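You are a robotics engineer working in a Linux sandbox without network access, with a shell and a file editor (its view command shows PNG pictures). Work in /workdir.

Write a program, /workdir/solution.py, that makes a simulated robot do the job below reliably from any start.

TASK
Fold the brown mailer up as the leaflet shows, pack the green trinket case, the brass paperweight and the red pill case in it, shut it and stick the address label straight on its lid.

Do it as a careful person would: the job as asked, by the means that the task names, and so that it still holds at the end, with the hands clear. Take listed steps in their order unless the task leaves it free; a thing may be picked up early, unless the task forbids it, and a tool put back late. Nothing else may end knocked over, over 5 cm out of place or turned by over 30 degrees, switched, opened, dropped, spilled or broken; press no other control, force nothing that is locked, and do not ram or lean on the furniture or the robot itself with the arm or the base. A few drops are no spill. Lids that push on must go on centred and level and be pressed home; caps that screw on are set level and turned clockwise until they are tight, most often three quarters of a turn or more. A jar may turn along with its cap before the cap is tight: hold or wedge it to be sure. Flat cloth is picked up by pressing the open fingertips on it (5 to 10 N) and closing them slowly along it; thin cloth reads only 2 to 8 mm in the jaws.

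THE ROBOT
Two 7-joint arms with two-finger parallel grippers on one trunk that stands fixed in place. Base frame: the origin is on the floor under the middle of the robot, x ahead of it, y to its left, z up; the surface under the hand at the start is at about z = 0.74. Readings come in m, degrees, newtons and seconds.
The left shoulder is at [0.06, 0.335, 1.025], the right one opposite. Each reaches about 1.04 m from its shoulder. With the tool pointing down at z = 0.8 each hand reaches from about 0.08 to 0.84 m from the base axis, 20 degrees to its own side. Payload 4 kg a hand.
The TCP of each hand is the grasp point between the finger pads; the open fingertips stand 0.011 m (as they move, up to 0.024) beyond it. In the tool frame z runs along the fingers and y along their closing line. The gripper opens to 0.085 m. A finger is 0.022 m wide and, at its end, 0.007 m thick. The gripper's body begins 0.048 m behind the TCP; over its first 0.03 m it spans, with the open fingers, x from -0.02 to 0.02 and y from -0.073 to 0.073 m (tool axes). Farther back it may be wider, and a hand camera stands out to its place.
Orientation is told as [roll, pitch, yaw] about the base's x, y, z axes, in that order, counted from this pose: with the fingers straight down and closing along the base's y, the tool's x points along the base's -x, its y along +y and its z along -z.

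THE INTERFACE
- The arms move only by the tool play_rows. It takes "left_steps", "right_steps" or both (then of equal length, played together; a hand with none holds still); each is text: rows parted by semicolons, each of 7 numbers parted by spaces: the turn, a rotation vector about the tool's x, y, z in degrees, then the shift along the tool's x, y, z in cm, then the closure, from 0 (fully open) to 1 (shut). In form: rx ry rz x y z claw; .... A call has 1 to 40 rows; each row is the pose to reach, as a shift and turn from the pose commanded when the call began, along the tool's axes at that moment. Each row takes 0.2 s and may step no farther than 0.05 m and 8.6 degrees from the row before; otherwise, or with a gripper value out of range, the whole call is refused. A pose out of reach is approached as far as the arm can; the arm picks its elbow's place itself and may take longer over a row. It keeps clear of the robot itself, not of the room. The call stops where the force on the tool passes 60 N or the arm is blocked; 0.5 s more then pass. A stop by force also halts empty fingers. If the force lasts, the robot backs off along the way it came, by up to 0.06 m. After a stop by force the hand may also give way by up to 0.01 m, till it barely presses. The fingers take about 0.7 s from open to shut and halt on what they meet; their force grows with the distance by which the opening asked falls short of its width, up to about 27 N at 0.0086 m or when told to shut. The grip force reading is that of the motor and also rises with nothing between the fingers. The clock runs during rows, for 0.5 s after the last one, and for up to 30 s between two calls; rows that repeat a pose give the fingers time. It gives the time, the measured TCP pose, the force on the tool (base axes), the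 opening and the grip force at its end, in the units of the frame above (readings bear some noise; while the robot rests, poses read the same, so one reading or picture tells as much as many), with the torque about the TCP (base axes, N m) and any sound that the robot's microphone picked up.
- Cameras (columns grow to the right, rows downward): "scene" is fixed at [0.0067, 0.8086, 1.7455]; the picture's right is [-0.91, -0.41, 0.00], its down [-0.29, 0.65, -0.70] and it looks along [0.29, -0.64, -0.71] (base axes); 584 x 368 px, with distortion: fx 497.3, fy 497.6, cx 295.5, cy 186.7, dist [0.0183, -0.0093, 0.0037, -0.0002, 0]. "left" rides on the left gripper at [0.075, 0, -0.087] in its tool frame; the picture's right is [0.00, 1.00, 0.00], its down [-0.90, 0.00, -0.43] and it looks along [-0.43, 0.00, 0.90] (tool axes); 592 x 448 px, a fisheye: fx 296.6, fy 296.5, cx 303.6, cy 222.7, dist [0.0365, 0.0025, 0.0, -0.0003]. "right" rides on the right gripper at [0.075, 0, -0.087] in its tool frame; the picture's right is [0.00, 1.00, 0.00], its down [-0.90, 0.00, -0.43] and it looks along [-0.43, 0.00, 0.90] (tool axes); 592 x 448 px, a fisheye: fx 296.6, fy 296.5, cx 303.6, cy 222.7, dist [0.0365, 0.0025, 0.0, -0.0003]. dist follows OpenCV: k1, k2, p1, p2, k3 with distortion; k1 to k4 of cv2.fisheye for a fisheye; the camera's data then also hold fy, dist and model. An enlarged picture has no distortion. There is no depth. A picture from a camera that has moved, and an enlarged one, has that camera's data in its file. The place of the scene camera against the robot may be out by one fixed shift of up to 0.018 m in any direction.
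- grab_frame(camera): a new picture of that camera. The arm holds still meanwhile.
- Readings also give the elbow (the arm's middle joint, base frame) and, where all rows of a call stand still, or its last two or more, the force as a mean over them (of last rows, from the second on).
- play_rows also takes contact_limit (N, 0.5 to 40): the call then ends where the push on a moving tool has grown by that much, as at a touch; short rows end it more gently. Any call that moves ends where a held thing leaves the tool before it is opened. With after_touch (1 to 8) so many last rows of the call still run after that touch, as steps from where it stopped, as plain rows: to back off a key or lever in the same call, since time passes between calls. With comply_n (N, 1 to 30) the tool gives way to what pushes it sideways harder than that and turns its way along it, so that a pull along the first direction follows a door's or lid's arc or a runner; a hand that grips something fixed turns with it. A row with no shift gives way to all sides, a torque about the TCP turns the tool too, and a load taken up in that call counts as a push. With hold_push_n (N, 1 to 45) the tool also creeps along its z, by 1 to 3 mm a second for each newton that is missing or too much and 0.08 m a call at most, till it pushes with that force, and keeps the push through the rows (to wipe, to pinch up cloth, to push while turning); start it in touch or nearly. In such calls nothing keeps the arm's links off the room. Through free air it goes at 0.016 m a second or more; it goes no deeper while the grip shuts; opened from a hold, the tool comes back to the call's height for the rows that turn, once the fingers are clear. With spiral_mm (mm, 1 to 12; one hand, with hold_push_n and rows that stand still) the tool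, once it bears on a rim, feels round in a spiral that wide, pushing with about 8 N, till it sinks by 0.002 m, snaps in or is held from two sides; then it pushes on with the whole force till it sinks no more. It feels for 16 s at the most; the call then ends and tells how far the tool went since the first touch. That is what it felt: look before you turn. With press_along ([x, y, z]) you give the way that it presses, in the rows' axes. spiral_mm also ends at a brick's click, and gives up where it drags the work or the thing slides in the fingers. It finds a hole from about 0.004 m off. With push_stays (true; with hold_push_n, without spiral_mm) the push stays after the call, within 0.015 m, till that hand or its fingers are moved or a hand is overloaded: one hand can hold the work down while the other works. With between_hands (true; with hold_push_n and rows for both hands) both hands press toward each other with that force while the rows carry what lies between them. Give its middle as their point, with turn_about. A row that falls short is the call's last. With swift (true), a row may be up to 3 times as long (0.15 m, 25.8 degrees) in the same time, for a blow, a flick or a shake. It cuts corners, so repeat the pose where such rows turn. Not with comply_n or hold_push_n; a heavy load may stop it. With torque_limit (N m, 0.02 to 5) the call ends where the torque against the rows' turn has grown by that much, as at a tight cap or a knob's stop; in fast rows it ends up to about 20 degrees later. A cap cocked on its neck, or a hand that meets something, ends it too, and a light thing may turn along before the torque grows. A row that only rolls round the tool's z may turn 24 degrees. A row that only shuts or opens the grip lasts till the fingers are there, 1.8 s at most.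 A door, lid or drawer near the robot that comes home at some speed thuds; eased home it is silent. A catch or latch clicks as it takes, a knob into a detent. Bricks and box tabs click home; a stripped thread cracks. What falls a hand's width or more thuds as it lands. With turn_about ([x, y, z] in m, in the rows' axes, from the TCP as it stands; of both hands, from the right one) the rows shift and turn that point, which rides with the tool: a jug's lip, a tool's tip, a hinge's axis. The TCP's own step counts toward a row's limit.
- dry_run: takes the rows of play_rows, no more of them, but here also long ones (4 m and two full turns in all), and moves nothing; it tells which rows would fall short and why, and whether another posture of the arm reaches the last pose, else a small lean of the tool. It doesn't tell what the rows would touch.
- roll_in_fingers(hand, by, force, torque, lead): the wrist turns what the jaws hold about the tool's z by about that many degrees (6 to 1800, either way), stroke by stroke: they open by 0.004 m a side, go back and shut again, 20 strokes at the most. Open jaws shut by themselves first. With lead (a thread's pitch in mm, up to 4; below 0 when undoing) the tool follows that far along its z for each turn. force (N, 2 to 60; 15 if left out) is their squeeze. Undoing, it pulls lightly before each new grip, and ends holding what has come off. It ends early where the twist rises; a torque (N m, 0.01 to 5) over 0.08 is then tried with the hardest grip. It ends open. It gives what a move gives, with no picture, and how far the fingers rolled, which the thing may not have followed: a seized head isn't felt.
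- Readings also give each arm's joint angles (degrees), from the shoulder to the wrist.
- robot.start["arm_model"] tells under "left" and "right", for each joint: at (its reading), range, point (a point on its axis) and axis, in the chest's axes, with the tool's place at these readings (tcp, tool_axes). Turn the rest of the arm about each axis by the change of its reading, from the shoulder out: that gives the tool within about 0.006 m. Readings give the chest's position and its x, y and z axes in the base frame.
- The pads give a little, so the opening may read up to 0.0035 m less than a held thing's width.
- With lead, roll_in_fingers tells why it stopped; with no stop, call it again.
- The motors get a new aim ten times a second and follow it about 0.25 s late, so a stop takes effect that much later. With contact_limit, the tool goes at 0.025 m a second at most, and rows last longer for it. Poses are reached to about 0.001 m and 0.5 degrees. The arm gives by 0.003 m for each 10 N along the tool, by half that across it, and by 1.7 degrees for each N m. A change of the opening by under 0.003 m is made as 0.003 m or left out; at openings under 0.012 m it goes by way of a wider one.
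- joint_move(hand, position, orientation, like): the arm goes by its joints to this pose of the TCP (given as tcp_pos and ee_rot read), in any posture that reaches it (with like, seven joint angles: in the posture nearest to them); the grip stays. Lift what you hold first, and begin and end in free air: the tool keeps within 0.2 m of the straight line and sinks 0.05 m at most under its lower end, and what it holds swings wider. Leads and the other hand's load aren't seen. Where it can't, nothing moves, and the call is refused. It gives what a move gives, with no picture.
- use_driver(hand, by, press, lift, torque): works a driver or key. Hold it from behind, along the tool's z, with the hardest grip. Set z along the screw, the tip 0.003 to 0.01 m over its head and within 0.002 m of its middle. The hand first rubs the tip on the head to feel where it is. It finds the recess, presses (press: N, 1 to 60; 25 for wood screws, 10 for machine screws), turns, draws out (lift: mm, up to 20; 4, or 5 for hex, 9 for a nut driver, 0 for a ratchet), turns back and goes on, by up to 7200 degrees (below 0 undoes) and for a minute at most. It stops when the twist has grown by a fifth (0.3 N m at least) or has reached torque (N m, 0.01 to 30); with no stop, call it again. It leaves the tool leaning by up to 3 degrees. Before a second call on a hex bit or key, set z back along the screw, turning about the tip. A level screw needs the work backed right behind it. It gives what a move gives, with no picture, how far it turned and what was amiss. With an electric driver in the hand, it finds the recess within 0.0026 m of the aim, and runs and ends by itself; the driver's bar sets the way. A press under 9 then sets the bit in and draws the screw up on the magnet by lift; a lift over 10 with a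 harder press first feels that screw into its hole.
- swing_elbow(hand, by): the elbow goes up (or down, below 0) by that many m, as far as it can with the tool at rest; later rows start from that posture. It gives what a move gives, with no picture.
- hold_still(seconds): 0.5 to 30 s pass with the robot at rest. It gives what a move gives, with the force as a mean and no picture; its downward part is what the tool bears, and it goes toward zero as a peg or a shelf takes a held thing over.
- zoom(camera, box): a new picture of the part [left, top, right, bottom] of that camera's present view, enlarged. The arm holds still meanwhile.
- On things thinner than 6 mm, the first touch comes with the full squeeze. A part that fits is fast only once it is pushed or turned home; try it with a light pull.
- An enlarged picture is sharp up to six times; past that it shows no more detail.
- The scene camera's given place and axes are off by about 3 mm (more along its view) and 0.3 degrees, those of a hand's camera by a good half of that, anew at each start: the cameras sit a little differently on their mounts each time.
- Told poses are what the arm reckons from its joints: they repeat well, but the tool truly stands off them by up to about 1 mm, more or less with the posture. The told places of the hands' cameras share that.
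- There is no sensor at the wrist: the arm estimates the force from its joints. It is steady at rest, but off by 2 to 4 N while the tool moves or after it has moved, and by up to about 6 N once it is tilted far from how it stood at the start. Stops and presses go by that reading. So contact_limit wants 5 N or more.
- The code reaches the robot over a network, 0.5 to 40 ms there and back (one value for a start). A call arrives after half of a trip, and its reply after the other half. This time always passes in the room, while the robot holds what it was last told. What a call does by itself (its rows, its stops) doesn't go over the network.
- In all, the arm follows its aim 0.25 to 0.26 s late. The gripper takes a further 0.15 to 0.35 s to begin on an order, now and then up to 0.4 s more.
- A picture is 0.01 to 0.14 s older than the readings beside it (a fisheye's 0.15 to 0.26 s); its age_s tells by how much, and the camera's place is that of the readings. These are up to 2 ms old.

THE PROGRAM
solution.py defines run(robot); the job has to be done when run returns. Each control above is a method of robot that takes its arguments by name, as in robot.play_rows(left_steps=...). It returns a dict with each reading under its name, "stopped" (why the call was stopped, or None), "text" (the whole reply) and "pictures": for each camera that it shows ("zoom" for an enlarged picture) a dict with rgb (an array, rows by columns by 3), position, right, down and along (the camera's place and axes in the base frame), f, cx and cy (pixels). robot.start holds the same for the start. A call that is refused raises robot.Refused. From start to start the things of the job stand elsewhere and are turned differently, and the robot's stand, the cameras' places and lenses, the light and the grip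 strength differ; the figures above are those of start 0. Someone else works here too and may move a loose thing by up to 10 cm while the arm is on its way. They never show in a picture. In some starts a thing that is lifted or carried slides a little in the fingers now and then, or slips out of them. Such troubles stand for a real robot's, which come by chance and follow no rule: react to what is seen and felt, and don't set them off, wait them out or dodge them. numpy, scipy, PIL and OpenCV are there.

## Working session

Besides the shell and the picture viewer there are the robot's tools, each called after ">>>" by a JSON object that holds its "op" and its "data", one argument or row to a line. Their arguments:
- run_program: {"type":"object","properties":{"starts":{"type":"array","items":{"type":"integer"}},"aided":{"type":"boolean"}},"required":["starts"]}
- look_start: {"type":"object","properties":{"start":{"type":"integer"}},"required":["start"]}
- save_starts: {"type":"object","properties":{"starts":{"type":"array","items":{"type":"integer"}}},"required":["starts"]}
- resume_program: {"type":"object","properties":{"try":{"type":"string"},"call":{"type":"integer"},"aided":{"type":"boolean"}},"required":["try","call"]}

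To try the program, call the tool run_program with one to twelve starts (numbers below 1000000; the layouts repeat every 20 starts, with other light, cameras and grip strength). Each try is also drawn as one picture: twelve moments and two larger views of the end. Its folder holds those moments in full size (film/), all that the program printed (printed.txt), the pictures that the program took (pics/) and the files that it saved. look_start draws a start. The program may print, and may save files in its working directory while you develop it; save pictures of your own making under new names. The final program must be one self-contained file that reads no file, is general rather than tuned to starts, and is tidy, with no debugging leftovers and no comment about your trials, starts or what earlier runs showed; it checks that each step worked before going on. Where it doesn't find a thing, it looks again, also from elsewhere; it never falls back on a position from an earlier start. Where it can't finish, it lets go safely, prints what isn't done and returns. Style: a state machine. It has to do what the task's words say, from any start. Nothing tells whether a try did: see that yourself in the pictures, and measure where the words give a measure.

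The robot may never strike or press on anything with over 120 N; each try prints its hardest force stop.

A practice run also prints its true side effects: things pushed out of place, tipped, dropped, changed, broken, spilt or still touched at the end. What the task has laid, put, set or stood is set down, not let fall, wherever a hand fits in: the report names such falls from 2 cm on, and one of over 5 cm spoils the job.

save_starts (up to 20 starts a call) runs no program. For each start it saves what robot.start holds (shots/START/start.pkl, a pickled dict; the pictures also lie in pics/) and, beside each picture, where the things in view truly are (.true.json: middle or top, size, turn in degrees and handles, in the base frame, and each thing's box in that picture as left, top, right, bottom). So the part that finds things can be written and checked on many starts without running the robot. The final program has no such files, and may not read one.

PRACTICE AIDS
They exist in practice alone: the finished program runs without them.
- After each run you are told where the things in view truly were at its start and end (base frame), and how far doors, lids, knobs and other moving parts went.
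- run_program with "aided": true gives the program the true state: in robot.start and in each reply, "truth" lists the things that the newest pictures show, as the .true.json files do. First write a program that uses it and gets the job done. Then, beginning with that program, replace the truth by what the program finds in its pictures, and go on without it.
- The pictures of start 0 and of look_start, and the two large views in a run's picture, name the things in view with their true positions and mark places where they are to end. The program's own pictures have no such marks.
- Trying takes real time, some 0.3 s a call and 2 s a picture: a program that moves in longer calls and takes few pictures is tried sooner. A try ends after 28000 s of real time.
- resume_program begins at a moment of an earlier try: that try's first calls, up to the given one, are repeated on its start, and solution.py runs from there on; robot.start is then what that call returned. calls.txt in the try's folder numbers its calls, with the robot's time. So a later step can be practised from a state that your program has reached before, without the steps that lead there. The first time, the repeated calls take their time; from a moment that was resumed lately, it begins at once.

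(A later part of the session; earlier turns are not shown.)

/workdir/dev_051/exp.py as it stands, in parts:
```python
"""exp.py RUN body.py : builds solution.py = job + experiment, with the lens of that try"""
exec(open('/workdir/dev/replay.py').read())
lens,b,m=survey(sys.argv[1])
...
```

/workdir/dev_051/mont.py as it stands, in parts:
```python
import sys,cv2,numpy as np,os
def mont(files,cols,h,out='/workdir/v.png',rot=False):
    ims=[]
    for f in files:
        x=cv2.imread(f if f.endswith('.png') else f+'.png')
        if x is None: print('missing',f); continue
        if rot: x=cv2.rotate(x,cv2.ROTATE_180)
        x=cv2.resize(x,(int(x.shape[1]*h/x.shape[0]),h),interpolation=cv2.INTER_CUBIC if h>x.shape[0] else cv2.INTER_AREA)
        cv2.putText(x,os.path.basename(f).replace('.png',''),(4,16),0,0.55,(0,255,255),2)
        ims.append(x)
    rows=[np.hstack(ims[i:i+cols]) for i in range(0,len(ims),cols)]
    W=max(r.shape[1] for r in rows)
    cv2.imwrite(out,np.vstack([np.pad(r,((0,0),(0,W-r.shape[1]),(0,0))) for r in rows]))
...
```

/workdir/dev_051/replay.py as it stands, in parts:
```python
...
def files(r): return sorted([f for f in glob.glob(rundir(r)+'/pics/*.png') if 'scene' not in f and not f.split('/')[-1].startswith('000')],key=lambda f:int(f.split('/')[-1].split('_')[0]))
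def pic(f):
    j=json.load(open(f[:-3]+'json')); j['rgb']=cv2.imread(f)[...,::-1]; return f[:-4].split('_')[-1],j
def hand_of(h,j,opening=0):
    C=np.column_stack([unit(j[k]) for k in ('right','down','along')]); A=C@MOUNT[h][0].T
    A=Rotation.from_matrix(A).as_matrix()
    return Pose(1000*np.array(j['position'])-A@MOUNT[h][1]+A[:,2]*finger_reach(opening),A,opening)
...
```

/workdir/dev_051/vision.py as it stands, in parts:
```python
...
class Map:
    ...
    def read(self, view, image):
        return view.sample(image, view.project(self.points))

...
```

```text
truly, at the end (base frame, m): brown mailer middle [0.524, -0.07, 0.741], turned -88.0 degrees; address label middle [0.526, -0.088, 0.799], turned -87.0 degrees; brown mailer right wall top middle [0.528, -0.17, 0.799], turned to 91.0 degrees (shut 90.0, open 0.0); brown mailer lid middle [0.525, -0.07, 0.797], turned to 91.5 degrees (shut 90.0, open 0.0); brown mailer right lid wing middle [0.528, -0.16, 0.776], turned to 95.8 degrees (shut 90.0, open 0.0); brown mailer left wall top middle [0.52, 0.03, 0.8], turned to 87.8 degrees (shut 90.0, open 0.0); brown mailer right inner wall middle [0.528, -0.166, 0.771], turned to 88.3 degrees (shut 90.0, open 0.0); brown mailer right outer wall middle [0.528, -0.173, 0.771], turned to 89.5 degrees (shut 90.0, open 0.0); brown mailer left outer wall middle [0.52, 0.033, 0.771], turned to 89.5 degrees (shut 90.0, open 0.0); brown mailer back wall middle [0.58, -0.068, 0.771], turned to 90.9 degrees (shut 90.0, open 0.0); brown mailer left lid wing middle [0.521, 0.019, 0.776], turned to 96.8 degrees (shut 90.0, open 0.0); brown mailer left inner wall middle [0.52, 0.026, 0.771], turned to 91.4 degrees (shut 90.0, open 0.0); brown mailer tuck flap middle [0.47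, -0.072, 0.769], turned to 88.1 degrees (shut 90.0, open 0.0); brown mailer front wall middle [0.467, -0.072, 0.77], turned to 89.4 degrees (shut 90.0, open 0.0); label dispenser middle [0.632, 0.208, 0.782], turned -112.0 degrees; mailer leaflet middle [0.866, -0.136, 0.873], turned -101.0 degrees
truly, parts that move: brown mailer left back ear turns from 90 (shut) to 0 (open) degrees: 0 at the start, -42 to 149 on the way, 89.5 at the end; brown mailer left lid wing turns from 90 (shut) to 0 (open) degrees: 0 at the start, 0 to 167.2 on the way, 96.8 at the end; brown mailer left wall top turns from 90 (shut) to 0 (open) degrees: 0 at the start, 0 to 91.6 on the way, 87.8 at the end; brown mailer left outer wall turns from 90 (shut) to 0 (open) degrees: -0 at the start, -0.1 to 90.5 on the way, 89.5 at the end; brown mailer left inner wall turns from 90 (shut) to 0 (open) degrees: 0 at the start, 0 to 127.1 on the way, 91.4 at the end; brown mailer lid turns from 90 (shut) to 0 (open) degrees: -0 at the start, -17.2 to 91.5 on the way, 91.5 at the end; brown mailer back wall turns from 90 (shut) to 0 (open) degrees: -0 at the start, -0 to 151.7 on the way, 90.9 at the end; brown mailer right inner wall turns from 90 (shut) to 0 (open) degrees: 0 at the start, 0 to 129 on the way, 88.3 at the end
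Could not pack the trinket case: a move ended early (stopped in row 5 (right hand): the held thing left the tool; the commanded pose is now the measured one).
The mailer is packed and shut; the label lies 1.1 degrees askew.

start 128: the program ran to its end; ended at 771 s after 459 calls; force stops 0; side effects: none; picture: runs/052_start128/film.png
truly, at the start (base frame, m): brown mailer middle [0.413, 0.182, 0.741], turned -90.0 degrees; green trinket case middle [0.634, -0.057, 0.748], turned 89.0 degrees; brown mailer inside top [0.417, 0.182, 0.743], turned -90.0 degrees; brass paperweight middle [0.473, -0.144, 0.748], turned -174.0 degrees; red pill case middle [0.368, -0.26, 0.749], turned -77.0 degrees; address label middle [0.483, 0.411, 0.815], turned -97.0 degrees; label dispenser middle [0.557, 0.401, 0.782], turned -97.0 degrees; brown mailer left back ear middle [0.497, 0.307, 0.741], turned to 0.0 degrees (shut 90.0, open 0.0); brown mailer left lid wing middle [0.583, 0.296, 0.741], turned to 0.0 degrees (shut 90.0, open 0.0); brown mailer left inner wall middle [0.412, 0.378, 0.741], turned to 0.0 degrees (shut 90.0, open 0.0); brown mailer left wall top middle [0.412, 0.347, 0.741], turned to 0.0 degrees (shut 90.0, open 0.0); brown mailer left outer wall middle [0.412, 0.314, 0.741], turned to -0.0 degrees (shut 90.0, open 0.0); brown mailer back wall middle [0.499, 0.182, 0.741], turned to -0.0 degrees (shut 90.0, open 0.0); brown mailer right inner wall middle [0.415, -0.015, 0.741], turned to 0.0 degrees (shut 90.0, open 0.0); brown mailer lid middle [0.583, 0.183, 0.741], turned to -0.0 degrees (shut 90.0, open 0.0); brown mailer left front ear middle [0.328, 0.306, 0.741], turned to -0.0 degrees (shut 90.0, open 0.0)
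truly, at the end (base frame, m): brown mailer middle [0.515, -0.091, 0.741], turned -87.0 degrees; address label middle [0.517, -0.11, 0.799], turned -87.0 degrees; brown mailer right wall top middle [0.52, -0.192, 0.799], turned to 90.9 degrees (shut 90.0, open 0.0); brown mailer lid middle [0.515, -0.091, 0.797], turned to 91.5 degrees (shut 90.0, open 0.0); brown mailer right lid wing middle [0.52, -0.181, 0.776], turned to 96.0 degrees (shut 90.0, open 0.0); brown mailer left wall top middle [0.509, 0.009, 0.8], turned to 89.9 degrees (shut 90.0, open 0.0); brown mailer right inner wall middle [0.52, -0.188, 0.771], turned to 88.4 degrees (shut 90.0, open 0.0); brown mailer right outer wall middle [0.52, -0.195, 0.771], turned to 89.5 degrees (shut 90.0, open 0.0); brown mailer back wall middle [0.571, -0.088, 0.771], turned to 90.9 degrees (shut 90.0, open 0.0); brown mailer left outer wall middle [0.509, 0.012, 0.771], turned to 89.5 degrees (shut 90.0, open 0.0); brown mailer left lid wing middle [0.51, -0.002, 0.776], turned to 96.2 degrees (shut 90.0, open 0.0); brown mailer left inner wall middle [0.509, 0.005, 0.771], turned to 89.4 degrees (shut 90.0, open 0.0); brown mailer tuck flap middle [0.461, -0.094, 0.769], turned to 88.1 degrees (shut 90.0, open 0.0); brown mailer front wall middle [0.458, -0.095, 0.77], turned to 89.4 degrees (shut 90.0, open 0.0); label dispenser middle [0.557, 0.401, 0.782], turned -97.0 degrees
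truly, parts that move: brown mailer left back ear turns from 90 (shut) to 0 (open) degrees: 0 at the start, -41.4 to 149.4 on the way, 89.5 at the end; brown mailer left lid wing turns from 90 (shut) to 0 (open) degrees: 0 at the start, 0 to 167.1 on the way, 96.2 at the end; brown mailer left inner wall turns from 90 (shut) to 0 (open) degrees: 0 at the start, 0 to 127 on the way, 89.4 at the end; brown mailer left wall top turns from 90 (shut) to 0 (open) degrees: 0 at the start, 0 to 93.6 on the way, 89.9 at the end; brown mailer left outer wall turns from 90 (shut) to 0 (open) degrees: -0 at the start, -0.1 to 90.5 on the way, 89.5 at the end; brown mailer back wall turns from 90 (shut) to 0 (open) degrees: -0 at the start, -0 to 151.5 on the way, 90.9 at the end; brown mailer right inner wall turns from 90 (shut) to 0 (open) degrees: 0 at the start, 0 to 126.9 on the way, 88.4 at the end; brown mailer lid turns from 90 (shut) to 0 (open) degrees: -0 at the start, -17.2 to 91.5 on the way, 91.5 at the end
Could not pack the paperweight: a move ended early (stopped in row 2 (right hand): the held thing left the tool; the commanded pose is now the measured one).
The mailer is packed and shut; the label lies 0.9 degrees askew.

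start 129: the program ran to its end; ended at 728 s after 437 calls; force stops 0; side effects: none; picture: runs/052_start129/film.png
truly, at the start (base frame, m): brown mailer middle [0.556, 0.016, 0.741], turned -83.0 degrees; green trinket case middle [0.613, -0.249, 0.748], turned 177.0 degrees; brown mailer inside top [0.56, 0.016, 0.743], turned -83.0 degrees; brass paperweight middle [0.493, -0.382, 0.748], turned 173.0 degrees; red pill case middle [0.401, -0.332, 0.749], turned -101.0 degrees; address label middle [0.634, 0.314, 0.815], turned -105.0 degrees; brown mailer left outer wall middle [0.539, 0.147, 0.741], turned to -0.0 degrees (shut 90.0, open 0.0); brown mailer left wall top middle [0.535, 0.179, 0.741], turned to 0.0 degrees (shut 90.0, open 0.0); brown mailer left inner wall middle [0.531, 0.211, 0.741], turned to 0.0 degrees (shut 90.0, open 0.0); brown mailer left front ear middle [0.457, 0.129, 0.741], turned to -0.0 degrees (shut 90.0, open 0.0); brown mailer left back ear middle [0.624, 0.15, 0.741], turned to 0.0 degrees (shut 90.0, open 0.0); brown mailer front wall middle [0.472, 0.005, 0.741], turned to 0.0 degrees (shut 90.0, open 0.0); brown mailer back wall middle [0.641, 0.026, 0.741], turned to -0.0 degrees (shut 90.0, open 0.0); brown mailer right inner wall middle [0.581, -0.18, 0.741], turned to 0.0 degrees (shut 90.0, open 0.0); brown mailer left lid wing middle [0.711, 0.15, 0.741], turned to 0.0 degrees (shut 90.0, open 0.0); label dispenser middle [0.706, 0.295, 0.782], turned -105.0 degrees
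truly, at the end (base frame, m): brown mailer middle [0.515, -0.091, 0.741], turned -87.0 degrees; address label middle [0.519, -0.11, 0.799], turned -87.0 degrees; brown mailer right wall top middle [0.52, -0.191, 0.799], turned to 91.2 degrees (shut 90.0, open 0.0); brown mailer lid middle [0.516, -0.091, 0.797], turned to 91.5 degrees (shut 90.0, open 0.0); brown mailer right lid wing middle [0.52, -0.18, 0.776], turned to 96.6 degrees (shut 90.0, open 0.0); brown mailer left wall top middle [0.511, 0.009, 0.8], turned to 90.1 degrees (shut 90.0, open 0.0); brown mailer right inner wall middle [0.52, -0.187, 0.771], turned to 88.1 degrees (shut 90.0, open 0.0); brown mailer right outer wall middle [0.52, -0.194, 0.771], turned to 89.5 degrees (shut 90.0, open 0.0); brown mailer left outer wall middle [0.511, 0.013, 0.771], turned to 89.5 degrees (shut 90.0, open 0.0); brown mailer back wall middle [0.571, -0.088, 0.771], turned to 90.9 degrees (shut 90.0, open 0.0); brown mailer left lid wing middle [0.512, -0.001, 0.776], turned to 95.6 degrees (shut 90.0, open 0.0); brown mailer left inner wall middle [0.511, 0.005, 0.771], turned to 89.2 degrees (shut 90.0, open 0.0); brown mailer tuck flap middle [0.462, -0.093, 0.769], turned to 88.1 degrees (shut 90.0, open 0.0); brown mailer front wall middle [0.459, -0.094, 0.77], turned to 89.4 degrees (shut 90.0, open 0.0); label dispenser middle [0.706, 0.295, 0.782], turned -105.0 degrees
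truly, parts that move: brown mailer left outer wall turns from 90 (shut) to 0 (open) degrees: -0 at the start, -0.1 to 90.5 on the way, 89.5 at the end; brown mailer left wall top turns from 90 (shut) to 0 (open) degrees: 0 at the start, 0 to 93.6 on the way, 90.1 at the end; brown mailer left inner wall turns from 90 (shut) to 0 (open) degrees: 0 at the start, 0 to 125.9 on the way, 89.2 at the end; brown mailer left front ear turns from 90 (shut) to 0 (open) degrees: -0 at the start, -75.5 to 152.2 on the way, 89.5 at the end; brown mailer left back ear turns from 90 (shut) to 0 (open) degrees: 0 at the start, -41.3 to 147.7 on the way, 89.5 at the end; brown mailer front wall turns from 90 (shut) to 0 (open) degrees: 0 at the start, 0 to 160.1 on the way, 89.4 at the end; brown mailer back wall turns from 90 (shut) to 0 (open) degrees: -0 at the start, -0 to 151.4 on the way, 90.9 at the end; brown mailer right inner wall turns from 90 (shut) to 0 (open) degrees: 0 at the start, 0 to 127.4 on the way, 88.1 at the end
The mailer is packed and shut; the label lies 1.0 degrees askew.

start 131: the program ran to its end; ended at 730 s after 445 calls; force stops 0; side effects: none; picture: runs/052_start131/film.png
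truly, at the start (base frame, m): brown mailer middle [0.536, -0.157, 0.741], turned -85.0 degrees; green trinket case middle [0.54, -0.479, 0.748], turned -130.0 degrees; brown mailer inside top [0.54, -0.157, 0.743], turned -85.0 degrees; brass paperweight middle [0.651, -0.48, 0.748], turned -11.0 degrees; red pill case middle [0.409, -0.388, 0.749], turned -131.0 degrees; address label middle [0.652, 0.113, 0.815], turned -88.0 degrees; brown mailer left front ear middle [0.442, -0.039, 0.741], turned to -0.0 degrees (shut 90.0, open 0.0); brown mailer left wall top middle [0.523, 0.007, 0.741], turned to 0.0 degrees (shut 90.0, open 0.0); brown mailer left inner wall middle [0.52, 0.039, 0.741], turned to 0.0 degrees (shut 90.0, open 0.0); brown mailer left outer wall middle [0.526, -0.025, 0.741], turned to -0.0 degrees (shut 90.0, open 0.0); brown mailer front wall middle [0.451, -0.164, 0.741], turned to 0.0 degrees (shut 90.0, open 0.0); brown mailer right inner wall middle [0.552, -0.353, 0.741], turned to 0.0 degrees (shut 90.0, open 0.0); brown mailer right front ear middle [0.462, -0.288, 0.741], turned to -0.0 degrees (shut 90.0, open 0.0); brown mailer right wall top middle [0.55, -0.321, 0.741], turned to 0.0 degrees (shut 90.0, open 0.0); brown mailer left back ear middle [0.61, -0.026, 0.741], turned to 0.0 degrees (shut 90.0, open 0.0); brown mailer right outer wall middle [0.547, -0.289, 0.741], turned to -0.0 degrees (shut 90.0, open 0.0)
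truly, at the end (base frame, m): brown mailer middle [0.524, -0.099, 0.741], turned -87.0 degrees; address label middle [0.527, -0.118, 0.799], turned -88.0 degrees; brown mailer right wall top middle [0.53, -0.2, 0.799], turned to 90.9 degrees (shut 90.0, open 0.0); brown mailer lid middle [0.525, -0.099, 0.797], turned to 91.5 degrees (shut 90.0, open 0.0); brown mailer right lid wing middle [0.53, -0.189, 0.776], turned to 95.9 degrees (shut 90.0, open 0.0); brown mailer left wall top middle [0.518, 0.001, 0.8], turned to 87.7 degrees (shut 90.0, open 0.0); brown mailer right inner wall middle [0.53, -0.196, 0.771], turned to 88.4 degrees (shut 90.0, open 0.0); brown mailer right outer wall middle [0.53, -0.203, 0.771], turned to 89.5 degrees (shut 90.0, open 0.0); brown mailer back wall middle [0.58, -0.096, 0.771], turned to 90.9 degrees (shut 90.0, open 0.0); brown mailer left outer wall middle [0.518, 0.004, 0.771], turned to 89.5 degrees (shut 90.0, open 0.0); brown mailer left lid wing middle [0.519, -0.01, 0.776], turned to 96.2 degrees (shut 90.0, open 0.0); brown mailer left inner wall middle [0.518, -0.003, 0.771], turned to 91.6 degrees (shut 90.0, open 0.0); brown mailer tuck flap middle [0.47, -0.103, 0.769], turned to 88.0 degrees (shut 90.0, open 0.0); brown mailer front wall middle [0.467, -0.103, 0.77], turned to 89.4 degrees (shut 90.0, open 0.0); label dispenser middle [0.726, 0.116, 0.782], turned -88.0 degrees; mailer leaflet middle [0.972, -0.169, 0.873], turned -84.0 degrees
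truly, parts that move: brown mailer left front ear turns from 90 (shut) to 0 (open) degrees: -0 at the start, -73.2 to 149.9 on the way, 89.5 at the end; brown mailer left wall top turns from 90 (shut) to 0 (open) degrees: 0 at the start, 0 to 91.4 on the way, 87.7 at the end; brown mailer left inner wall turns from 90 (shut) to 0 (open) degrees: 0 at the start, 0 to 125.9 on the way, 91.6 at the end; brown mailer left outer wall turns from 90 (shut) to 0 (open) degrees: -0 at the start, -0.1 to 90.5 on the way, 89.5 at the end; brown mailer front wall turns from 90 (shut) to 0 (open) degrees: 0 at the start, 0 to 159.4 on the way, 89.4 at the end; brown mailer right inner wall turns from 90 (shut) to 0 (open) degrees: 0 at the start, 0 to 128.9 on the way, 88.4 at the end; brown mailer right front ear turns from 90 (shut) to 0 (open) degrees: -0 at the start, -73.2 to 150.5 on the way, 89.5 at the end; brown mailer right wall top turns from 90 (shut) to 0 (open) degrees: 0 at the start, 0 to 94 on the way, 90.9 at the end
The mailer is packed and shut; the label lies -1.0 degrees askew.

start 133: the program ran to its end; ended at 634 s after 414 calls; force stops 0; side effects: none; picture: runs/052_start133/film.png
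truly, at the start (base frame, m): brown mailer middle [0.565, 0.031, 0.741], turned -83.0 degrees; green trinket case middle [0.709, -0.298, 0.748], turned -13.0 degrees; brown mailer inside top [0.569, 0.032, 0.743], turned -83.0 degrees; brass paperweight middle [0.616, -0.246, 0.748], turned 73.0 degrees; red pill case middle [0.436, -0.376, 0.749], turned 5.0 degrees; address label middle [0.605, 0.348, 0.815], turned -113.0 degrees; brown mailer right inner wall middle [0.588, -0.164, 0.741], turned to 0.0 degrees (shut 90.0, open 0.0); brown mailer left front ear middle [0.467, 0.146, 0.741], turned to -0.0 degrees (shut 90.0, open 0.0); brown mailer right front ear middle [0.496, -0.102, 0.741], turned to -0.0 degrees (shut 90.0, open 0.0); brown mailer right wall top middle [0.584, -0.132, 0.741], turned to 0.0 degrees (shut 90.0, open 0.0); brown mailer right outer wall middle [0.58, -0.1, 0.741], turned to -0.0 degrees (shut 90.0, open 0.0); brown mailer left outer wall middle [0.55, 0.163, 0.741], turned to -0.0 degrees (shut 90.0, open 0.0); brown mailer left wall top middle [0.546, 0.195, 0.741], turned to 0.0 degrees (shut 90.0, open 0.0); brown mailer left inner wall middle [0.543, 0.227, 0.741], turned to 0.0 degrees (shut 90.0, open 0.0); brown mailer front wall middle [0.481, 0.022, 0.741], turned to 0.0 degrees (shut 90.0, open 0.0); brown mailer right back ear middle [0.663, -0.083, 0.741], turned to 0.0 degrees (shut 90.0, open 0.0)
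truly, at the end (base frame, m): brown mailer middle [0.527, -0.115, 0.741], turned -97.0 degrees; green trinket case middle [0.532, -0.058, 0.751], turned 89.0 degrees; brown mailer inside top [0.531, -0.116, 0.743], turned -97.0 degrees; brass paperweight middle [0.501, -0.24, 0.748], turned 89.0 degrees; red pill case middle [0.451, -0.459, 0.749], turned 0.0 degrees; address label middle [0.605, 0.348, 0.815], turned -113.0 degrees; brown mailer tuck flap middle [0.585, -0.122, 0.935], turned to 0.1 degrees (shut 90.0, open 0.0); brown mailer right lid wing middle [0.57, -0.234, 0.855], turned to 3.1 degrees (shut 90.0, open 0.0); brown mailer right wall top middle [0.515, -0.215, 0.8], turned to 81.7 degrees (shut 90.0, open 0.0); brown mailer lid middle [0.584, -0.122, 0.854], turned to -0.1 degrees (shut 90.0, open 0.0); brown mailer right inner wall middle [0.516, -0.211, 0.772], turned to 98.5 degrees (shut 90.0, open 0.0); brown mailer right outer wall middle [0.515, -0.218, 0.771], turned to 89.6 degrees (shut 90.0, open 0.0); brown mailer front wall middle [0.47, -0.109, 0.77], turned to 89.4 degrees (shut 90.0, open 0.0); brown mailer back wall middle [0.583, -0.122, 0.771], turned to 89.4 degrees (shut 90.0, open 0.0); brown mailer left lid wing middle [0.597, -0.009, 0.855], turned to 0.1 degrees (shut 90.0, open 0.0); label dispenser middle [0.674, 0.319, 0.782], turned -113.0 degrees
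truly, parts that move: brown mailer right inner wall turns from 90 (shut) to 0 (open) degrees: 0 at the start, 0 to 129.6 on the way, 98.5 at the end; brown mailer left front ear turns from 90 (shut) to 0 (open) degrees: -0 at the start, -73.8 to 150.2 on the way, 89.5 at the end; brown mailer right front ear turns from 90 (shut) to 0 (open) degrees: -0 at the start, -73.8 to 149.4 on the way, 89.5 at the end; brown mailer right wall top turns from 90 (shut) to 0 (open) degrees: 0 at the start, 0 to 92.8 on the way, 81.7 at the end; brown mailer right outer wall turns from 90 (shut) to 0 (open) degrees: -0 at the start, -0 to 90.5 on the way, 89.6 at the end; brown mailer left outer wall turns from 90 (shut) to 0 (open) degrees: -0 at the start, -0.1 to 90.5 on the way, 89.5 at the end; brown mailer left wall top turns from 90 (shut) to 0 (open) degrees: 0 at the start, 0 to 91.9 on the way, 91.1 at the end; brown mailer left inner wall turns from 90 (shut) to 0 (open) degrees: 0 at the start, 0 to 126.8 on the way, 88.2 at the end
Could not lay the blank out: a move ended early (stopped in row 1 (right hand): the held thing left the tool; the commanded pose is now the measured one).
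Could not pack the paperweight: a move ended early (stopped in row 9 (right hand): the held thing left the tool; the commanded pose is now the measured one).
Could not pack the paperweight: the brass paperweight is not in the fingers.
Could not pack the paperweight: the brass paperweight is not in the fingers.
Could not pack the paperweight: the brass paperweight is not in the fingers.
Could not pack the paperweight: the brass paperweight is not in the fingers.
Could not pack the paperweight: the brass paperweight is not in the fingers.
Not done: pack the paperweight; pack the pill case; fold the right wing; fold the left wing; tuck the flap in; press the lid home; take the label; stick the label on; press the label down; check the result.

start 134: the program ran to its end; ended at 714 s after 435 calls; force stops 0; side effects: none; picture: runs/052_start134/film.png
truly, at the start (base frame, m): brown mailer middle [0.45, 0.023, 0.741], turned -109.0 degrees; green trinket case middle [0.466, -0.235, 0.748], turned -173.0 degrees; brown mailer inside top [0.453, 0.022, 0.743], turned -109.0 degrees; brass paperweight middle [0.539, -0.324, 0.748], turned 31.0 degrees; red pill case middle [0.718, -0.199, 0.749], turned 92.0 degrees; address label middle [0.635, 0.259, 0.815], turned -77.0 degrees; brown mailer left wall top middle [0.502, 0.18, 0.741], turned to 0.0 degrees (shut 90.0, open 0.0); brown mailer left outer wall middle [0.492, 0.149, 0.741], turned to -0.0 degrees (shut 90.0, open 0.0); brown mailer left inner wall middle [0.512, 0.21, 0.741], turned to 0.0 degrees (shut 90.0, open 0.0); brown mailer left back ear middle [0.569, 0.115, 0.741], turned to 0.0 degrees (shut 90.0, open 0.0); brown mailer left front ear middle [0.41, 0.169, 0.741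], turned to -0.0 degrees (shut 90.0, open 0.0); brown mailer left lid wing middle [0.647, 0.076, 0.741], turned to 0.0 degrees (shut 90.0, open 0.0); brown mailer back wall middle [0.531, -0.004, 0.741], turned to -0.0 degrees (shut 90.0, open 0.0); label dispenser middle [0.707, 0.276, 0.782], turned -77.0 degrees; brown mailer front wall middle [0.369, 0.051, 0.741], turned to 0.0 degrees (shut 90.0, open 0.0); brown mailer right inner wall middle [0.387, -0.163, 0.741], turned to 0.0 degrees (shut 90.0, open 0.0)
truly, at the end (base frame, m): brown mailer middle [0.513, -0.087, 0.741], turned -88.0 degrees; address label middle [0.515, -0.106, 0.799], turned -88.0 degrees; brown mailer right wall top middle [0.517, -0.188, 0.799], turned to 91.3 degrees (shut 90.0, open 0.0); brown mailer lid middle [0.514, -0.087, 0.797], turned to 91.5 degrees (shut 90.0, open 0.0); brown mailer right lid wing middle [0.517, -0.177, 0.776], turned to 96.8 degrees (shut 90.0, open 0.0); brown mailer left wall top middle [0.509, 0.013, 0.8], turned to 88.5 degrees (shut 90.0, open 0.0); brown mailer right inner wall middle [0.517, -0.184, 0.771], turned to 87.9 degrees (shut 90.0, open 0.0); brown mailer right outer wall middle [0.517, -0.191, 0.771], turned to 89.5 degrees (shut 90.0, open 0.0); brown mailer back wall middle [0.569, -0.085, 0.771], turned to 90.9 degrees (shut 90.0, open 0.0); brown mailer left outer wall middle [0.509, 0.016, 0.771], turned to 89.5 degrees (shut 90.0, open 0.0); brown mailer left lid wing middle [0.51, 0.002, 0.776], turned to 96.6 degrees (shut 90.0, open 0.0); brown mailer left inner wall middle [0.509, 0.009, 0.771], turned to 90.8 degrees (shut 90.0, open 0.0); brown mailer tuck flap middle [0.459, -0.09, 0.769], turned to 88.1 degrees (shut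 90.0, open 0.0); brown mailer front wall middle [0.456, -0.09, 0.77], turned to 89.4 degrees (shut 90.0, open 0.0); label dispenser middle [0.707, 0.276, 0.782], turned -77.0 degrees; mailer leaflet middle [0.911, -0.045, 0.873], turned -79.0 degrees
truly, parts that move: brown mailer left wall top turns from 90 (shut) to 0 (open) degrees: 0 at the start, 0 to 91.8 on the way, 88.5 at the end; brown mailer left outer wall turns from 90 (shut) to 0 (open) degrees: -0 at the start, -0.1 to 90.5 on the way, 89.5 at the end; brown mailer left inner wall turns from 90 (shut) to 0 (open) degrees: 0 at the start, 0 to 125.4 on the way, 90.8 at the end; brown mailer left back ear turns from 90 (shut) to 0 (open) degrees: 0 at the start, -41.9 to 147.3 on the way, 89.5 at the end; brown mailer left front ear turns from 90 (shut) to 0 (open) degrees: -0 at the start, -73.1 to 149.8 on the way, 89.5 at the end; brown mailer left lid wing turns from 90 (shut) to 0 (open) degrees: 0 at the start, 0 to 166.3 on the way, 96.6 at the end; brown mailer back wall turns from 90 (shut) to 0 (open) degrees: -0 at the start, -0 to 151.6 on the way, 90.9 at the end; brown mailer front wall turns from 90 (shut) to 0 (open) degrees: 0 at the start, 0 to 159.3 on the way, 89.4 at the end
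The mailer is packed and shut; the label lies 0.2 degrees askew.

start 136: the program ran to its end; ended at 762 s after 451 calls; force stops 0; side effects: none; picture: runs/052_start136/film.png
truly, at the start (base frame, m): brown mailer middle [0.486, -0.059, 0.741], turned -73.0 degrees; green trinket case middle [0.631, -0.354, 0.748], turned -19.0 degrees; brown mailer inside top [0.49, -0.058, 0.743], turned -73.0 degrees; brass paperweight middle [0.518, -0.333, 0.748], turned -115.0 degrees; red pill case middle [0.417, -0.387, 0.749], turned -171.0 degrees; address label middle [0.563, 0.251, 0.815], turned -73.0 degrees; brown mailer left outer wall middle [0.447, 0.067, 0.741], turned to -0.0 degrees (shut 90.0, open 0.0); brown mailer left wall top middle [0.437, 0.098, 0.741], turned to 0.0 degrees (shut 90.0, open 0.0); brown mailer left inner wall middle [0.428, 0.129, 0.741], turned to 0.0 degrees (shut 90.0, open 0.0); brown mailer left back ear middle [0.529, 0.085, 0.741], turned to 0.0 degrees (shut 90.0, open 0.0); brown mailer left front ear middle [0.369, 0.035, 0.741], turned to -0.0 degrees (shut 90.0, open 0.0); brown mailer back wall middle [0.568, -0.034, 0.741], turned to -0.0 degrees (shut 90.0, open 0.0); brown mailer left lid wing middle [0.615, 0.099, 0.741], turned to 0.0 degrees (shut 90.0, open 0.0); brown mailer front wall middle [0.404, -0.084, 0.741], turned to 0.0 degrees (shut 90.0, open 0.0); brown mailer right front ear middle [0.442, -0.203, 0.741], turned to -0.0 degrees (shut 90.0, open 0.0); brown mailer lid middle [0.648, -0.009, 0.741], turned to -0.0 degrees (shut 90.0, open 0.0)
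truly, at the end (base frame, m): brown mailer middle [0.527, -0.072, 0.741], turned -86.0 degrees; address label middle [0.534, -0.089, 0.799], turned -86.0 degrees; brown mailer right wall top middle [0.533, -0.172, 0.799], turned to 91.5 degrees (shut 90.0, open 0.0); brown mailer lid middle [0.527, -0.072, 0.797], turned to 91.5 degrees (shut 90.0, open 0.0); brown mailer right lid wing middle [0.533, -0.162, 0.776], turned to 95.9 degrees (shut 90.0, open 0.0); brown mailer left wall top middle [0.521, 0.028, 0.8], turned to 90.3 degrees (shut 90.0, open 0.0); brown mailer right inner wall middle [0.533, -0.168, 0.771], turned to 87.8 degrees (shut 90.0, open 0.0); brown mailer right outer wall middle [0.533, -0.175, 0.771], turned to 89.5 degrees (shut 90.0, open 0.0); brown mailer back wall middle [0.583, -0.069, 0.771], turned to 90.9 degrees (shut 90.0, open 0.0); brown mailer left outer wall middle [0.521, 0.031, 0.771], turned to 89.5 degrees (shut 90.0, open 0.0); brown mailer left lid wing middle [0.522, 0.018, 0.776], turned to 96.0 degrees (shut 90.0, open 0.0); brown mailer left inner wall middle [0.521, 0.024, 0.771], turned to 89.0 degrees (shut 90.0, open 0.0); brown mailer tuck flap middle [0.473, -0.075, 0.769], turned to 88.1 degrees (shut 90.0, open 0.0); brown mailer front wall middle [0.47, -0.075, 0.77], turned to 89.4 degrees (shut 90.0, open 0.0); label dispenser middle [0.634, 0.273, 0.782], turned -73.0 degrees; mailer leaflet middle [0.913, -0.034, 0.873], turned -78.0 degrees
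truly, parts that move: brown mailer left outer wall turns from 90 (shut) to 0 (open) degrees: -0 at the start, -0.1 to 90.5 on the way, 89.5 at the end; brown mailer left wall top turns from 90 (shut) to 0 (open) degrees: 0 at the start, 0 to 94 on the way, 90.3 at the end; brown mailer left inner wall turns from 90 (shut) to 0 (open) degrees: 0 at the start, 0 to 127.7 on the way, 89 at the end; brown mailer left back ear turns from 90 (shut) to 0 (open) degrees: 0 at the start, -41.1 to 149.7 on the way, 89.5 at the end; brown mailer left front ear turns from 90 (shut) to 0 (open) degrees: -0 at the start, -75.5 to 151.5 on the way, 89.5 at the end; brown mailer back wall turns from 90 (shut) to 0 (open) degrees: -0 at the start, -0 to 151.4 on the way, 90.9 at the end; brown mailer left lid wing turns from 90 (shut) to 0 (open) degrees: 0 at the start, 0 to 167.2 on the way, 96 at the end; brown mailer front wall turns from 90 (shut) to 0 (open) degrees: 0 at the start, 0 to 160.1 on the way, 89.4 at the end
The mailer is packed and shut; the label lies 0.6 degrees askew.

start 138: the program ran to its end; ended at 714 s after 435 calls; force stops 0; side effects: none; picture: runs/052_start138/film.png
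truly, at the start (base frame, m): brown mailer middle [0.475, 0.024, 0.741], turned -68.0 degrees; green trinket case middle [0.379, -0.287, 0.748], turned -149.0 degrees; brown mailer inside top [0.479, 0.026, 0.743], turned -68.0 degrees; brass paperweight middle [0.534, -0.294, 0.748], turned -129.0 degrees; red pill case middle [0.712, -0.218, 0.749], turned 133.0 degrees; address label middle [0.646, 0.291, 0.815], turned -83.0 degrees; brown mailer left wall top middle [0.413, 0.177, 0.741], turned to 0.0 degrees (shut 90.0, open 0.0); brown mailer left outer wall middle [0.425, 0.147, 0.741], turned to -0.0 degrees (shut 90.0, open 0.0); brown mailer left inner wall middle [0.401, 0.206, 0.741], turned to 0.0 degrees (shut 90.0, open 0.0); brown mailer left back ear middle [0.506, 0.172, 0.741], turned to 0.0 degrees (shut 90.0, open 0.0); brown mailer right inner wall middle [0.55, -0.158, 0.741], turned to 0.0 degrees (shut 90.0, open 0.0); brown mailer right front ear middle [0.445, -0.123, 0.741], turned to -0.0 degrees (shut 90.0, open 0.0); brown mailer left front ear middle [0.35, 0.108, 0.741], turned to -0.0 degrees (shut 90.0, open 0.0); brown mailer right wall top middle [0.538, -0.128, 0.741], turned to 0.0 degrees (shut 90.0, open 0.0); brown mailer right outer wall middle [0.526, -0.098, 0.741], turned to -0.0 degrees (shut 90.0, open 0.0); brown mailer left lid wing middle [0.59, 0.193, 0.741], turned to 0.0 degrees (shut 90.0, open 0.0)
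truly, at the end (base frame, m): brown mailer middle [0.513, -0.093, 0.741], turned -87.0 degrees; address label middle [0.516, -0.112, 0.799], turned -87.0 degrees; brown mailer right wall top middle [0.518, -0.193, 0.799], turned to 91.1 degrees (shut 90.0, open 0.0); brown mailer lid middle [0.514, -0.093, 0.797], turned to 91.5 degrees (shut 90.0, open 0.0); brown mailer right lid wing middle [0.518, -0.183, 0.776], turned to 94.9 degrees (shut 90.0, open 0.0); brown mailer left wall top middle [0.508, 0.007, 0.8], turned to 90.0 degrees (shut 90.0, open 0.0); brown mailer right inner wall middle [0.518, -0.189, 0.771], turned to 88.2 degrees (shut 90.0, open 0.0); brown mailer right outer wall middle [0.518, -0.196, 0.771], turned to 89.5 degrees (shut 90.0, open 0.0); brown mailer left outer wall middle [0.508, 0.01, 0.771], turned to 89.5 degrees (shut 90.0, open 0.0); brown mailer left lid wing middle [0.51, -0.004, 0.776], turned to 96.5 degrees (shut 90.0, open 0.0); brown mailer back wall middle [0.569, -0.09, 0.771], turned to 90.9 degrees (shut 90.0, open 0.0); brown mailer left inner wall middle [0.509, 0.003, 0.771], turned to 89.3 degrees (shut 90.0, open 0.0); brown mailer tuck flap middle [0.46, -0.096, 0.769], turned to 88.1 degrees (shut 90.0, open 0.0); brown mailer front wall middle [0.456, -0.096, 0.77], turned to 89.4 degrees (shut 90.0, open 0.0); label dispenser middle [0.719, 0.3, 0.782], turned -83.0 degrees
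truly, parts that move: brown mailer left wall top turns from 90 (shut) to 0 (open) degrees: 0 at the start, 0 to 93.8 on the way, 90 at the end; brown mailer left outer wall turns from 90 (shut) to 0 (open) degrees: -0 at the start, -0.1 to 90.5 on the way, 89.5 at the end; brown mailer left inner wall turns from 90 (shut) to 0 (open) degrees: 0 at the start, 0 to 125.7 on the way, 89.3 at the end; brown mailer left back ear turns from 90 (shut) to 0 (open) degrees: 0 at the start, -39.1 to 150.6 on the way, 89.5 at the end; brown mailer right inner wall turns from 90 (shut) to 0 (open) degrees: 0 at the start, 0 to 126.4 on the way, 88.2 at the end; brown mailer right front ear turns from 90 (shut) to 0 (open) degrees: -0 at the start, -75.1 to 148.5 on the way, 89.5 at the end; brown mailer left front ear turns from 90 (shut) to 0 (open) degrees: -0 at the start, -75.1 to 152.1 on the way, 89.5 at the end; brown mailer right wall top turns from 90 (shut) to 0 (open) degrees: 0 at the start, 0 to 94 on the way, 91.1 at the end
The mailer is packed and shut; the label lies 0.7 degrees askew.

start 152: the program ran to its end; ended at 717 s after 445 calls; force stops 0; side effects: none; picture: runs/052_start152/film.png
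truly, at the start (base frame, m): brown mailer middle [0.473, -0.004, 0.741], turned -103.0 degrees; green trinket case middle [0.748, -0.226, 0.748], turned 125.0 degrees; brown mailer inside top [0.477, -0.005, 0.743], turned -103.0 degrees; brass paperweight middle [0.552, -0.42, 0.748], turned 143.0 degrees; red pill case middle [0.379, -0.263, 0.749], turned 3.0 degrees; address label middle [0.642, 0.205, 0.815], turned -120.0 degrees; brown mailer left wall top middle [0.511, 0.156, 0.741], turned to 0.0 degrees (shut 90.0, open 0.0); brown mailer left outer wall middle [0.503, 0.125, 0.741], turned to -0.0 degrees (shut 90.0, open 0.0); brown mailer left inner wall middle [0.518, 0.187, 0.741], turned to 0.0 degrees (shut 90.0, open 0.0); brown mailer left back ear middle [0.583, 0.098, 0.741], turned to 0.0 degrees (shut 90.0, open 0.0); brown mailer left front ear middle [0.42, 0.137, 0.741], turned to -0.0 degrees (shut 90.0, open 0.0); brown mailer right inner wall middle [0.428, -0.195, 0.741], turned to 0.0 degrees (shut 90.0, open 0.0); brown mailer right back ear middle [0.526, -0.145, 0.741], turned to 0.0 degrees (shut 90.0, open 0.0); label dispenser middle [0.707, 0.168, 0.782], turned -120.0 degrees; brown mailer right wall top middle [0.435, -0.165, 0.741], turned to 0.0 degrees (shut 90.0, open 0.0); brown mailer right lid wing middle [0.613, -0.154, 0.741], turned to 0.0 degrees (shut 90.0, open 0.0)
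truly, at the end (base frame, m): brown mailer middle [0.527, -0.071, 0.741], turned -88.0 degrees; address label middle [0.529, -0.09, 0.799], turned -88.0 degrees; brown mailer right wall top middle [0.531, -0.171, 0.799], turned to 91.2 degrees (shut 90.0, open 0.0); brown mailer lid middle [0.527, -0.071, 0.797], turned to 91.5 degrees (shut 90.0, open 0.0); brown mailer right lid wing middle [0.531, -0.161, 0.776], turned to 95.3 degrees (shut 90.0, open 0.0); brown mailer left wall top middle [0.523, 0.029, 0.8], turned to 87.4 degrees (shut 90.0, open 0.0); brown mailer right inner wall middle [0.53, -0.168, 0.771], turned to 88.1 degrees (shut 90.0, open 0.0); brown mailer right outer wall middle [0.531, -0.175, 0.771], turned to 89.5 degrees (shut 90.0, open 0.0); brown mailer back wall middle [0.583, -0.069, 0.771], turned to 90.9 degrees (shut 90.0, open 0.0); brown mailer left outer wall middle [0.523, 0.032, 0.771], turned to 89.5 degrees (shut 90.0, open 0.0); brown mailer left lid wing middle [0.524, 0.018, 0.776], turned to 96.4 degrees (shut 90.0, open 0.0); brown mailer left inner wall middle [0.523, 0.025, 0.771], turned to 91.9 degrees (shut 90.0, open 0.0); brown mailer tuck flap middle [0.473, -0.073, 0.769], turned to 88.0 degrees (shut 90.0, open 0.0); brown mailer front wall middle [0.47, -0.073, 0.77], turned to 89.4 degrees (shut 90.0, open 0.0); label dispenser middle [0.707, 0.168, 0.782], turned -120.0 degrees
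truly, parts that move: brown mailer left wall top turns from 90 (shut) to 0 (open) degrees: 0 at the start, 0 to 91.5 on the way, 87.4 at the end; brown mailer left outer wall turns from 90 (shut) to 0 (open) degrees: -0 at the start, -0.1 to 90.5 on the way, 89.5 at the end; brown mailer left inner wall turns from 90 (shut) to 0 (open) degrees: 0 at the start, 0 to 127.3 on the way, 91.9 at the end; brown mailer left back ear turns from 90 (shut) to 0 (open) degrees: 0 at the start, -40.5 to 149.9 on the way, 89.5 at the end; brown mailer left front ear turns from 90 (shut) to 0 (open) degrees: -0 at the start, -74.6 to 150.1 on the way, 89.5 at the end; brown mailer right inner wall turns from 90 (shut) to 0 (open) degrees: 0 at the start, 0 to 128.3 on the way, 88.1 at the end; brown mailer right back ear turns from 90 (shut) to 0 (open) degrees: 0 at the start, -40.5 to 150.3 on the way, 89.5 at the end; brown mailer right wall top turns from 90 (shut) to 0 (open) degrees: 0 at the start, 0 to 93.1 on the way, 91.2 at the end
The mailer is packed and shut; the label lies 0.3 degrees askew.
```

```bash
cd /workdir; sed -n 166,283p dev/job.py; sed -n 557,614p dev/job.py; sed -n 67,94p dev/plan.py
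```

```text
    def seek_item(self, name):
        """Looks for the item from more and more places, first where it was last."""
        if name in self.items:
            self.lost[name] = self.items.pop(name)
        spots = [vec(x, y, TABLE + 300) for x, y in ((500, -400), (620, -250), (430, -520), (560, -560), (430, -250))]
        if name in self.lost:
            spots = [self.lost[name].origin + shift for shift in (vec(25, 0, 130), vec(60, -70, 210))] + spots
        for spot in spots:
            self.world_travel({"right": self.roomy(oriented("right", spot, -Z, 20, 70))})
            if name in self.sight_items():
                return
        raise Trouble("the %s is not in sight" % name)

    def look_inside(self, name):
        """Looks down into the box, and notes the item as packed if it lies there."""
        self.travel({"right": Pose(vec(20, -20, 135), leaning(1, 8), 60)})
        self.look()
        place = find_inside(self.seen[1], self.box, name, {n: p for n, p in self.packed.items() if n != name})
        if place:
            self.packed[name] = place
            self.lost.pop(name, None)
        self.travel({"right": self.ready(1).opened(60)})

    def roomy(self, pose):
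        """The pose, raised where it would be too near the shoulder, the mailer or the leaflet."""
        pose = pose.moved(X * min(0.0, 690 - pose.tip[0]))
        if self.mailer["back wall"] > 30 and clearance(self.box, [(-230, -100, 230, 190)], pose.tip)[0] < 0:
            pose = pose.moved(Z * max(0.0, TABLE + 260 - pose.tip[2]))
        while np.linalg.norm(wrist_offset("right", pose)) < NEAREST_WRIST:
            pose = pose.moved(10 * X)
        return pose

    # Items

    def others(self, name):
        return {n: place for n, place in self.items.items() if n != name}

    def finger_room(self, name, frame):
        return min((room_for_fingers(name, frame, *other) for other in self.others(name).items()), default=np.inf)

    def pick(self, name, tilts):
        """Takes the item; returns the frame that it lay in and the hand's tilt."""
        width, card = ITEM_SIZE[name][0], np.vstack(MAILER.rings(self.mailer))
        if name not in self.items:
            self.seek_item(name)
        for _ in range(5):
            aimed = self.items[name]
            if name == GREEN:
                for other, place in self.others(name).items():
                    if room_for_fingers(name, aimed, other, place) < -2:
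                        self.set_aside(other)
            frame, tilt = self.table.grip_frame(name, aimed, self.others(name), card[card[:, 2] > TABLE + 12], tilts)
            above = frame.pose(item_grip(tilt)).opened(min(FULL_OPEN, width + 34)).moved(70 * Z + 12 * frame.axes[:, 1])
            least_room = min(0.0, self.finger_room(name, frame) - 3)
            self.world_travel({"right": above})
            if name not in self.sight_items():
                self.seek_item(name)
            found = self.items[name]
            if np.linalg.norm(found.origin - aimed.origin) < 12 and self.finger_room(name, frame) > least_room:
                break
        else:
            raise Trouble("the %s keeps moving" % name)
        if np.linalg.norm(self.arms.command["right"].tip - above.tip) > 10:
            self.world_travel({"right": above})
        frame = Frame(found.origin, frame.yaw + (wrap(found.yaw - frame.yaw, 180) if name == GREEN else 0))
        grip = frame.pose(item_grip(tilt))
        self.world_move({"right": grip.opened(width + 20).moved(20 * Z)})
        self.world_move({"right": grip.opened(width + 20)}, 40, contact_limit=14)
        self.world_move({"right": [grip.opened(width - 12)] * 3})
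        self.check_grip(name)
        self.held = name, frame.pose(item_grip(tilt))
        return frame, tilt

    def holds(self, name):
        return abs(self.arms.width("right") - ITEM_SIZE[name][0] + 2) < 6

    def check_grip(self, name):
        if not self.holds(name):
            raise Trouble("the %s is not in the fingers" % name)

    def set_down(self, name, pose):
        """Lowers the item to `pose`, or till it meets something, and lets go of it; returns the opened hand."""
        width = ITEM_SIZE[name][0]
        self.check_grip(name)
        if self.arms.go({"right": pose.opened(width - 12).moved(-1 * Z)}, 40, carrying=True, contact_limit=10):
            pose = self.arms.command["right"]
        self.held = None
        self.world_move({"right": [pose.opened(width + 6)] * 2})
        return pose.opened(width + 6)

    def put_back(self):
        """Returns the item in the right hand to where it lay, or notes where it was lost."""
        (name, grip), pose = self.held, self.arms.command["right"]
        self.held, grip = None, grip.opened(pose.opening)
        self.items.pop(name, None)
        self.lost[name] = Frame((*pose.tip[:2], TABLE), 0)
        if not self.holds(name):
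            return
        if clearance(self.box, [(-190, -110, 190, 110)], pose.tip)[0] < 0:
            over = pose.moved((TABLE + 82 - pose.tip[2]) * Z)
            self.world_move({"right": [over, over.moved(self.box.point(265, -25, 82) - over.tip)]}, 120, carrying=True)
        self.lost[name] = Frame((*grip.tip[:2], TABLE), 0)
        self.world_travel({"right": grip.moved(28 * Z)}, 180, carrying=True)
        self.world_move({"right": grip.moved(7 * Z)}, 100, carrying=True)
        self.set_down(name, grip)

    def set_aside(self, name):
        frame, tilt = self.pick(name, (0, -12, 12))
        spot = self.table.parking(frame, self.others(name).values(), self.places)
        home = spot - SHOULDER["right"]
        place = Frame(spot, math.degrees(math.atan2(home[1], home[0])) - 115)
        held = item_grip(tilt).opened(ITEM_SIZE[name][0] - 12)
        self.world_move({"right": frame.pose(held).moved(28 * Z)}, 120, carrying=True)
        self.world_travel({"right": place.pose(held).moved(28 * Z)}, 180, carrying=True)
        self.world_move({"right": place.pose(held).moved(7 * Z)}, 100, carrying=True)
        self.world_move({"right": self.set_down(name, place.pose(held)).moved(75 * Z)})
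        self.items[name] = place

    def astray(self, name):
        """The way from where a packed item lies to its place, or None if it lies near enough."""
        (x, y), _, push = PACKING[name]
        way = vec(x + push, y, 0) - self.packed[name].origin
        return way if np.linalg.norm(way) > 12 else None

    def pack(self, name):
        if name not in self.packed:
            self.put_in(name)
        for _ in range(3):
            if self.astray(name) is not None:
                self.draw_to_place(name)

    def draw_to_place(self, name):
        """A fingertip on its top draws an item away from the walls, where the wings and the flap have to pass."""
        def finger(point, height):
            tilt = np.clip((point[1] + 25) / 1.75, 2, 26)
            return Pose(point + vec(0, 11 * cos(tilt), 11 * sin(tilt) + height), item_grip(tilt).axes)

        start, top = self.packed[name].origin, CARD + ITEM_HEIGHT
        goal = start + self.astray(name) * (1, 1, 0)
        self.travel({"right": finger(start, 110)})
        self.move({"right": finger(start, top + 24)})
        self.arms.go({"right": self.box.pose(finger(start, top - 5))}, 40, contact_limit=7)
        height = self.now("right").tip[2] - finger(start, 0).tip[2] - 2
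        self.move({"right": [finger(start, height), finger(goal, height), finger(goal, height)]}, 40)
        self.move({"right": finger(goal, 110)})
        self.look_inside(name)

    def put_in(self, name):
        (x, y), tilt, push = PACKING[name]
        width = ITEM_SIZE[name][0]
        in_order = all(self.astray(n) is None for n in self.packed)
        self.leave_floor()
        self.travel({"left": self.ready(-1).moved(vec(-20, 0, 20))})
        frame, tilt = self.pick(name, (tilt,))
        held = item_grip(tilt).opened(width - 12)
        self.world_move({"right": frame.pose(held).moved(28 * Z)}, 120, carrying=True)
        self.world_travel({"right": self.box.pose(held.moved(vec(265, -25, 28)))}, 180, carrying=True)
        self.look()
        self.check_grip(name)
        way = (215, -25, 72), (x + 25, -12, 72), (x, y, 55), (x, y, CARD + (10 if in_order else ITEM_HEIGHT + 10))
        self.move({"right": [held.moved(vec(*p)) for p in way]}, 150, carrying=True)
        free = self.box.local_pose(self.set_down(name, self.box.pose(held.moved(vec(x, y, CARD)))))
        self.items.pop(name)
        self.lost[name] = Frame(self.box.point(x, y, 0), 0)
        if push and in_order:
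            behind = held.moved(vec(x - np.sign(push) * (width / 2 + 15), y, CARD)).opened(0)
            pushed = behind.moved((np.sign(push) * 6 + push) * X)
            self.move({"right": [free.moved(22 * Z), *[behind.moved(22 * Z)] * 3, behind, pushed, behind]}, 90)
            free = behind
        self.move({"right": [free.back(30), free.back(30).moved(vec(0, -15, 60))]}, 160)
        self.look_inside(name)
        if name not in self.packed:
            raise Trouble("the %s is not to be seen in the box" % name)

    # Shutting

    def parking(self, item, others, frames):
        """The nearest spot at which the item is clear of the others, and of the mailer in all the frames."""
        spots = Map((max(self.edge + 70, 340), -670), (680, -200), 10).points.reshape(-1, 3)
        reach = np.linalg.norm((spots - SHOULDER["right"])[:, :2], axis=1)
        cost = np.linalg.norm(spots - item.origin, axis=1) + 20 * np.maximum(0, 55 - room_for_items(frames, spots))
        cost += 5 * np.maximum(0, np.abs(reach - 520) - 110)
        for points, distance in ((np.reshape([o.origin for o in others], (-1, 3)), 110), (self.leaflet, 130)):
            nearest = np.linalg.norm(spots[:, None] - points, axis=2).min(1, initial=np.inf)
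            cost += 20 * np.maximum(0, distance - nearest)
        return spots[cost.argmin()]

    def grip_frame(self, name, item, others, card, tilts):
        """How the right hand takes an item: a frame whose x is the closing line, and the hand's tilt."""
        options = []
        for yaw in item.yaw + np.arange(0, 360, 180 if name == GREEN else 10):
            for tilt in tilts:
                frame = Frame(item.origin, yaw)
                pose = frame.pose(item_grip(tilt))
                inward, wrist = inwardness("right", pose), np.linalg.norm(wrist_offset("right", pose))
                cost = 0.2 * abs(inward - 25) + 3 * max(0, -inward) + abs(tilt - tilts[0])
                cost += 3 * max(0, NEAREST_WRIST - wrist, wrist - 715)
                cost += sum(6 * max(0, 6 - room_for_fingers(name, frame, *other)) for other in others.items())
                cost += 2 * max(0, 10 - clearance(frame, [(-60, -70, 60, 20)], self.leaflet).min(initial=10))
                centres, radii = hand_spheres(pose.opened(ITEM_SIZE[name][0] + 20), pose.back(WRIST_LENGTH).tip)
                cost += 4 * (radii - np.linalg.norm(card[:, None] - centres, axis=2)).max(initial=0)
                options.append((cost, len(options), frame, tilt))
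        return min(options)[2:]
```

```bash
cd /workdir && cat > /tmp/f.py <<'E'
exec(open('/workdir/dev/replay.py').read())
F=[f for f in files('052_133') if 'right' in f]
F=[f for f in F if int(f.split('/')[-1].split('_')[0])>=335]
print([f.split('/')[-1].split('_')[0] for f in F])
ims=[]
for f in F[:18]:
    h,j=pic(f); p=hand_of(h,j,50); im=cv2.resize(cv2.imread(f)[20:400,40:560],None,fx=.6,fy=.6,interpolation=cv2.INTER_AREA)
    cv2.putText(im,'%s %s'%(f.split('/')[-1].split('_')[0],np.int32(p.tip)),(3,14),0,.45,(0,255,255),1); ims.append(im)
ims+=[ims[0]*0]*(-len(ims)%6)
cv2.imwrite('/workdir/v.png',np.vstack([np.hstack(ims[i:i+6]) for i in range(0,len(ims),6)]))
E
python3 /tmp/f.py
```

```text
['336', '344', '354', '358', '362', '367', '370', '381', '386', '389', '400', '405', '415', '419', '433', '436', '448', '452', '455']
```

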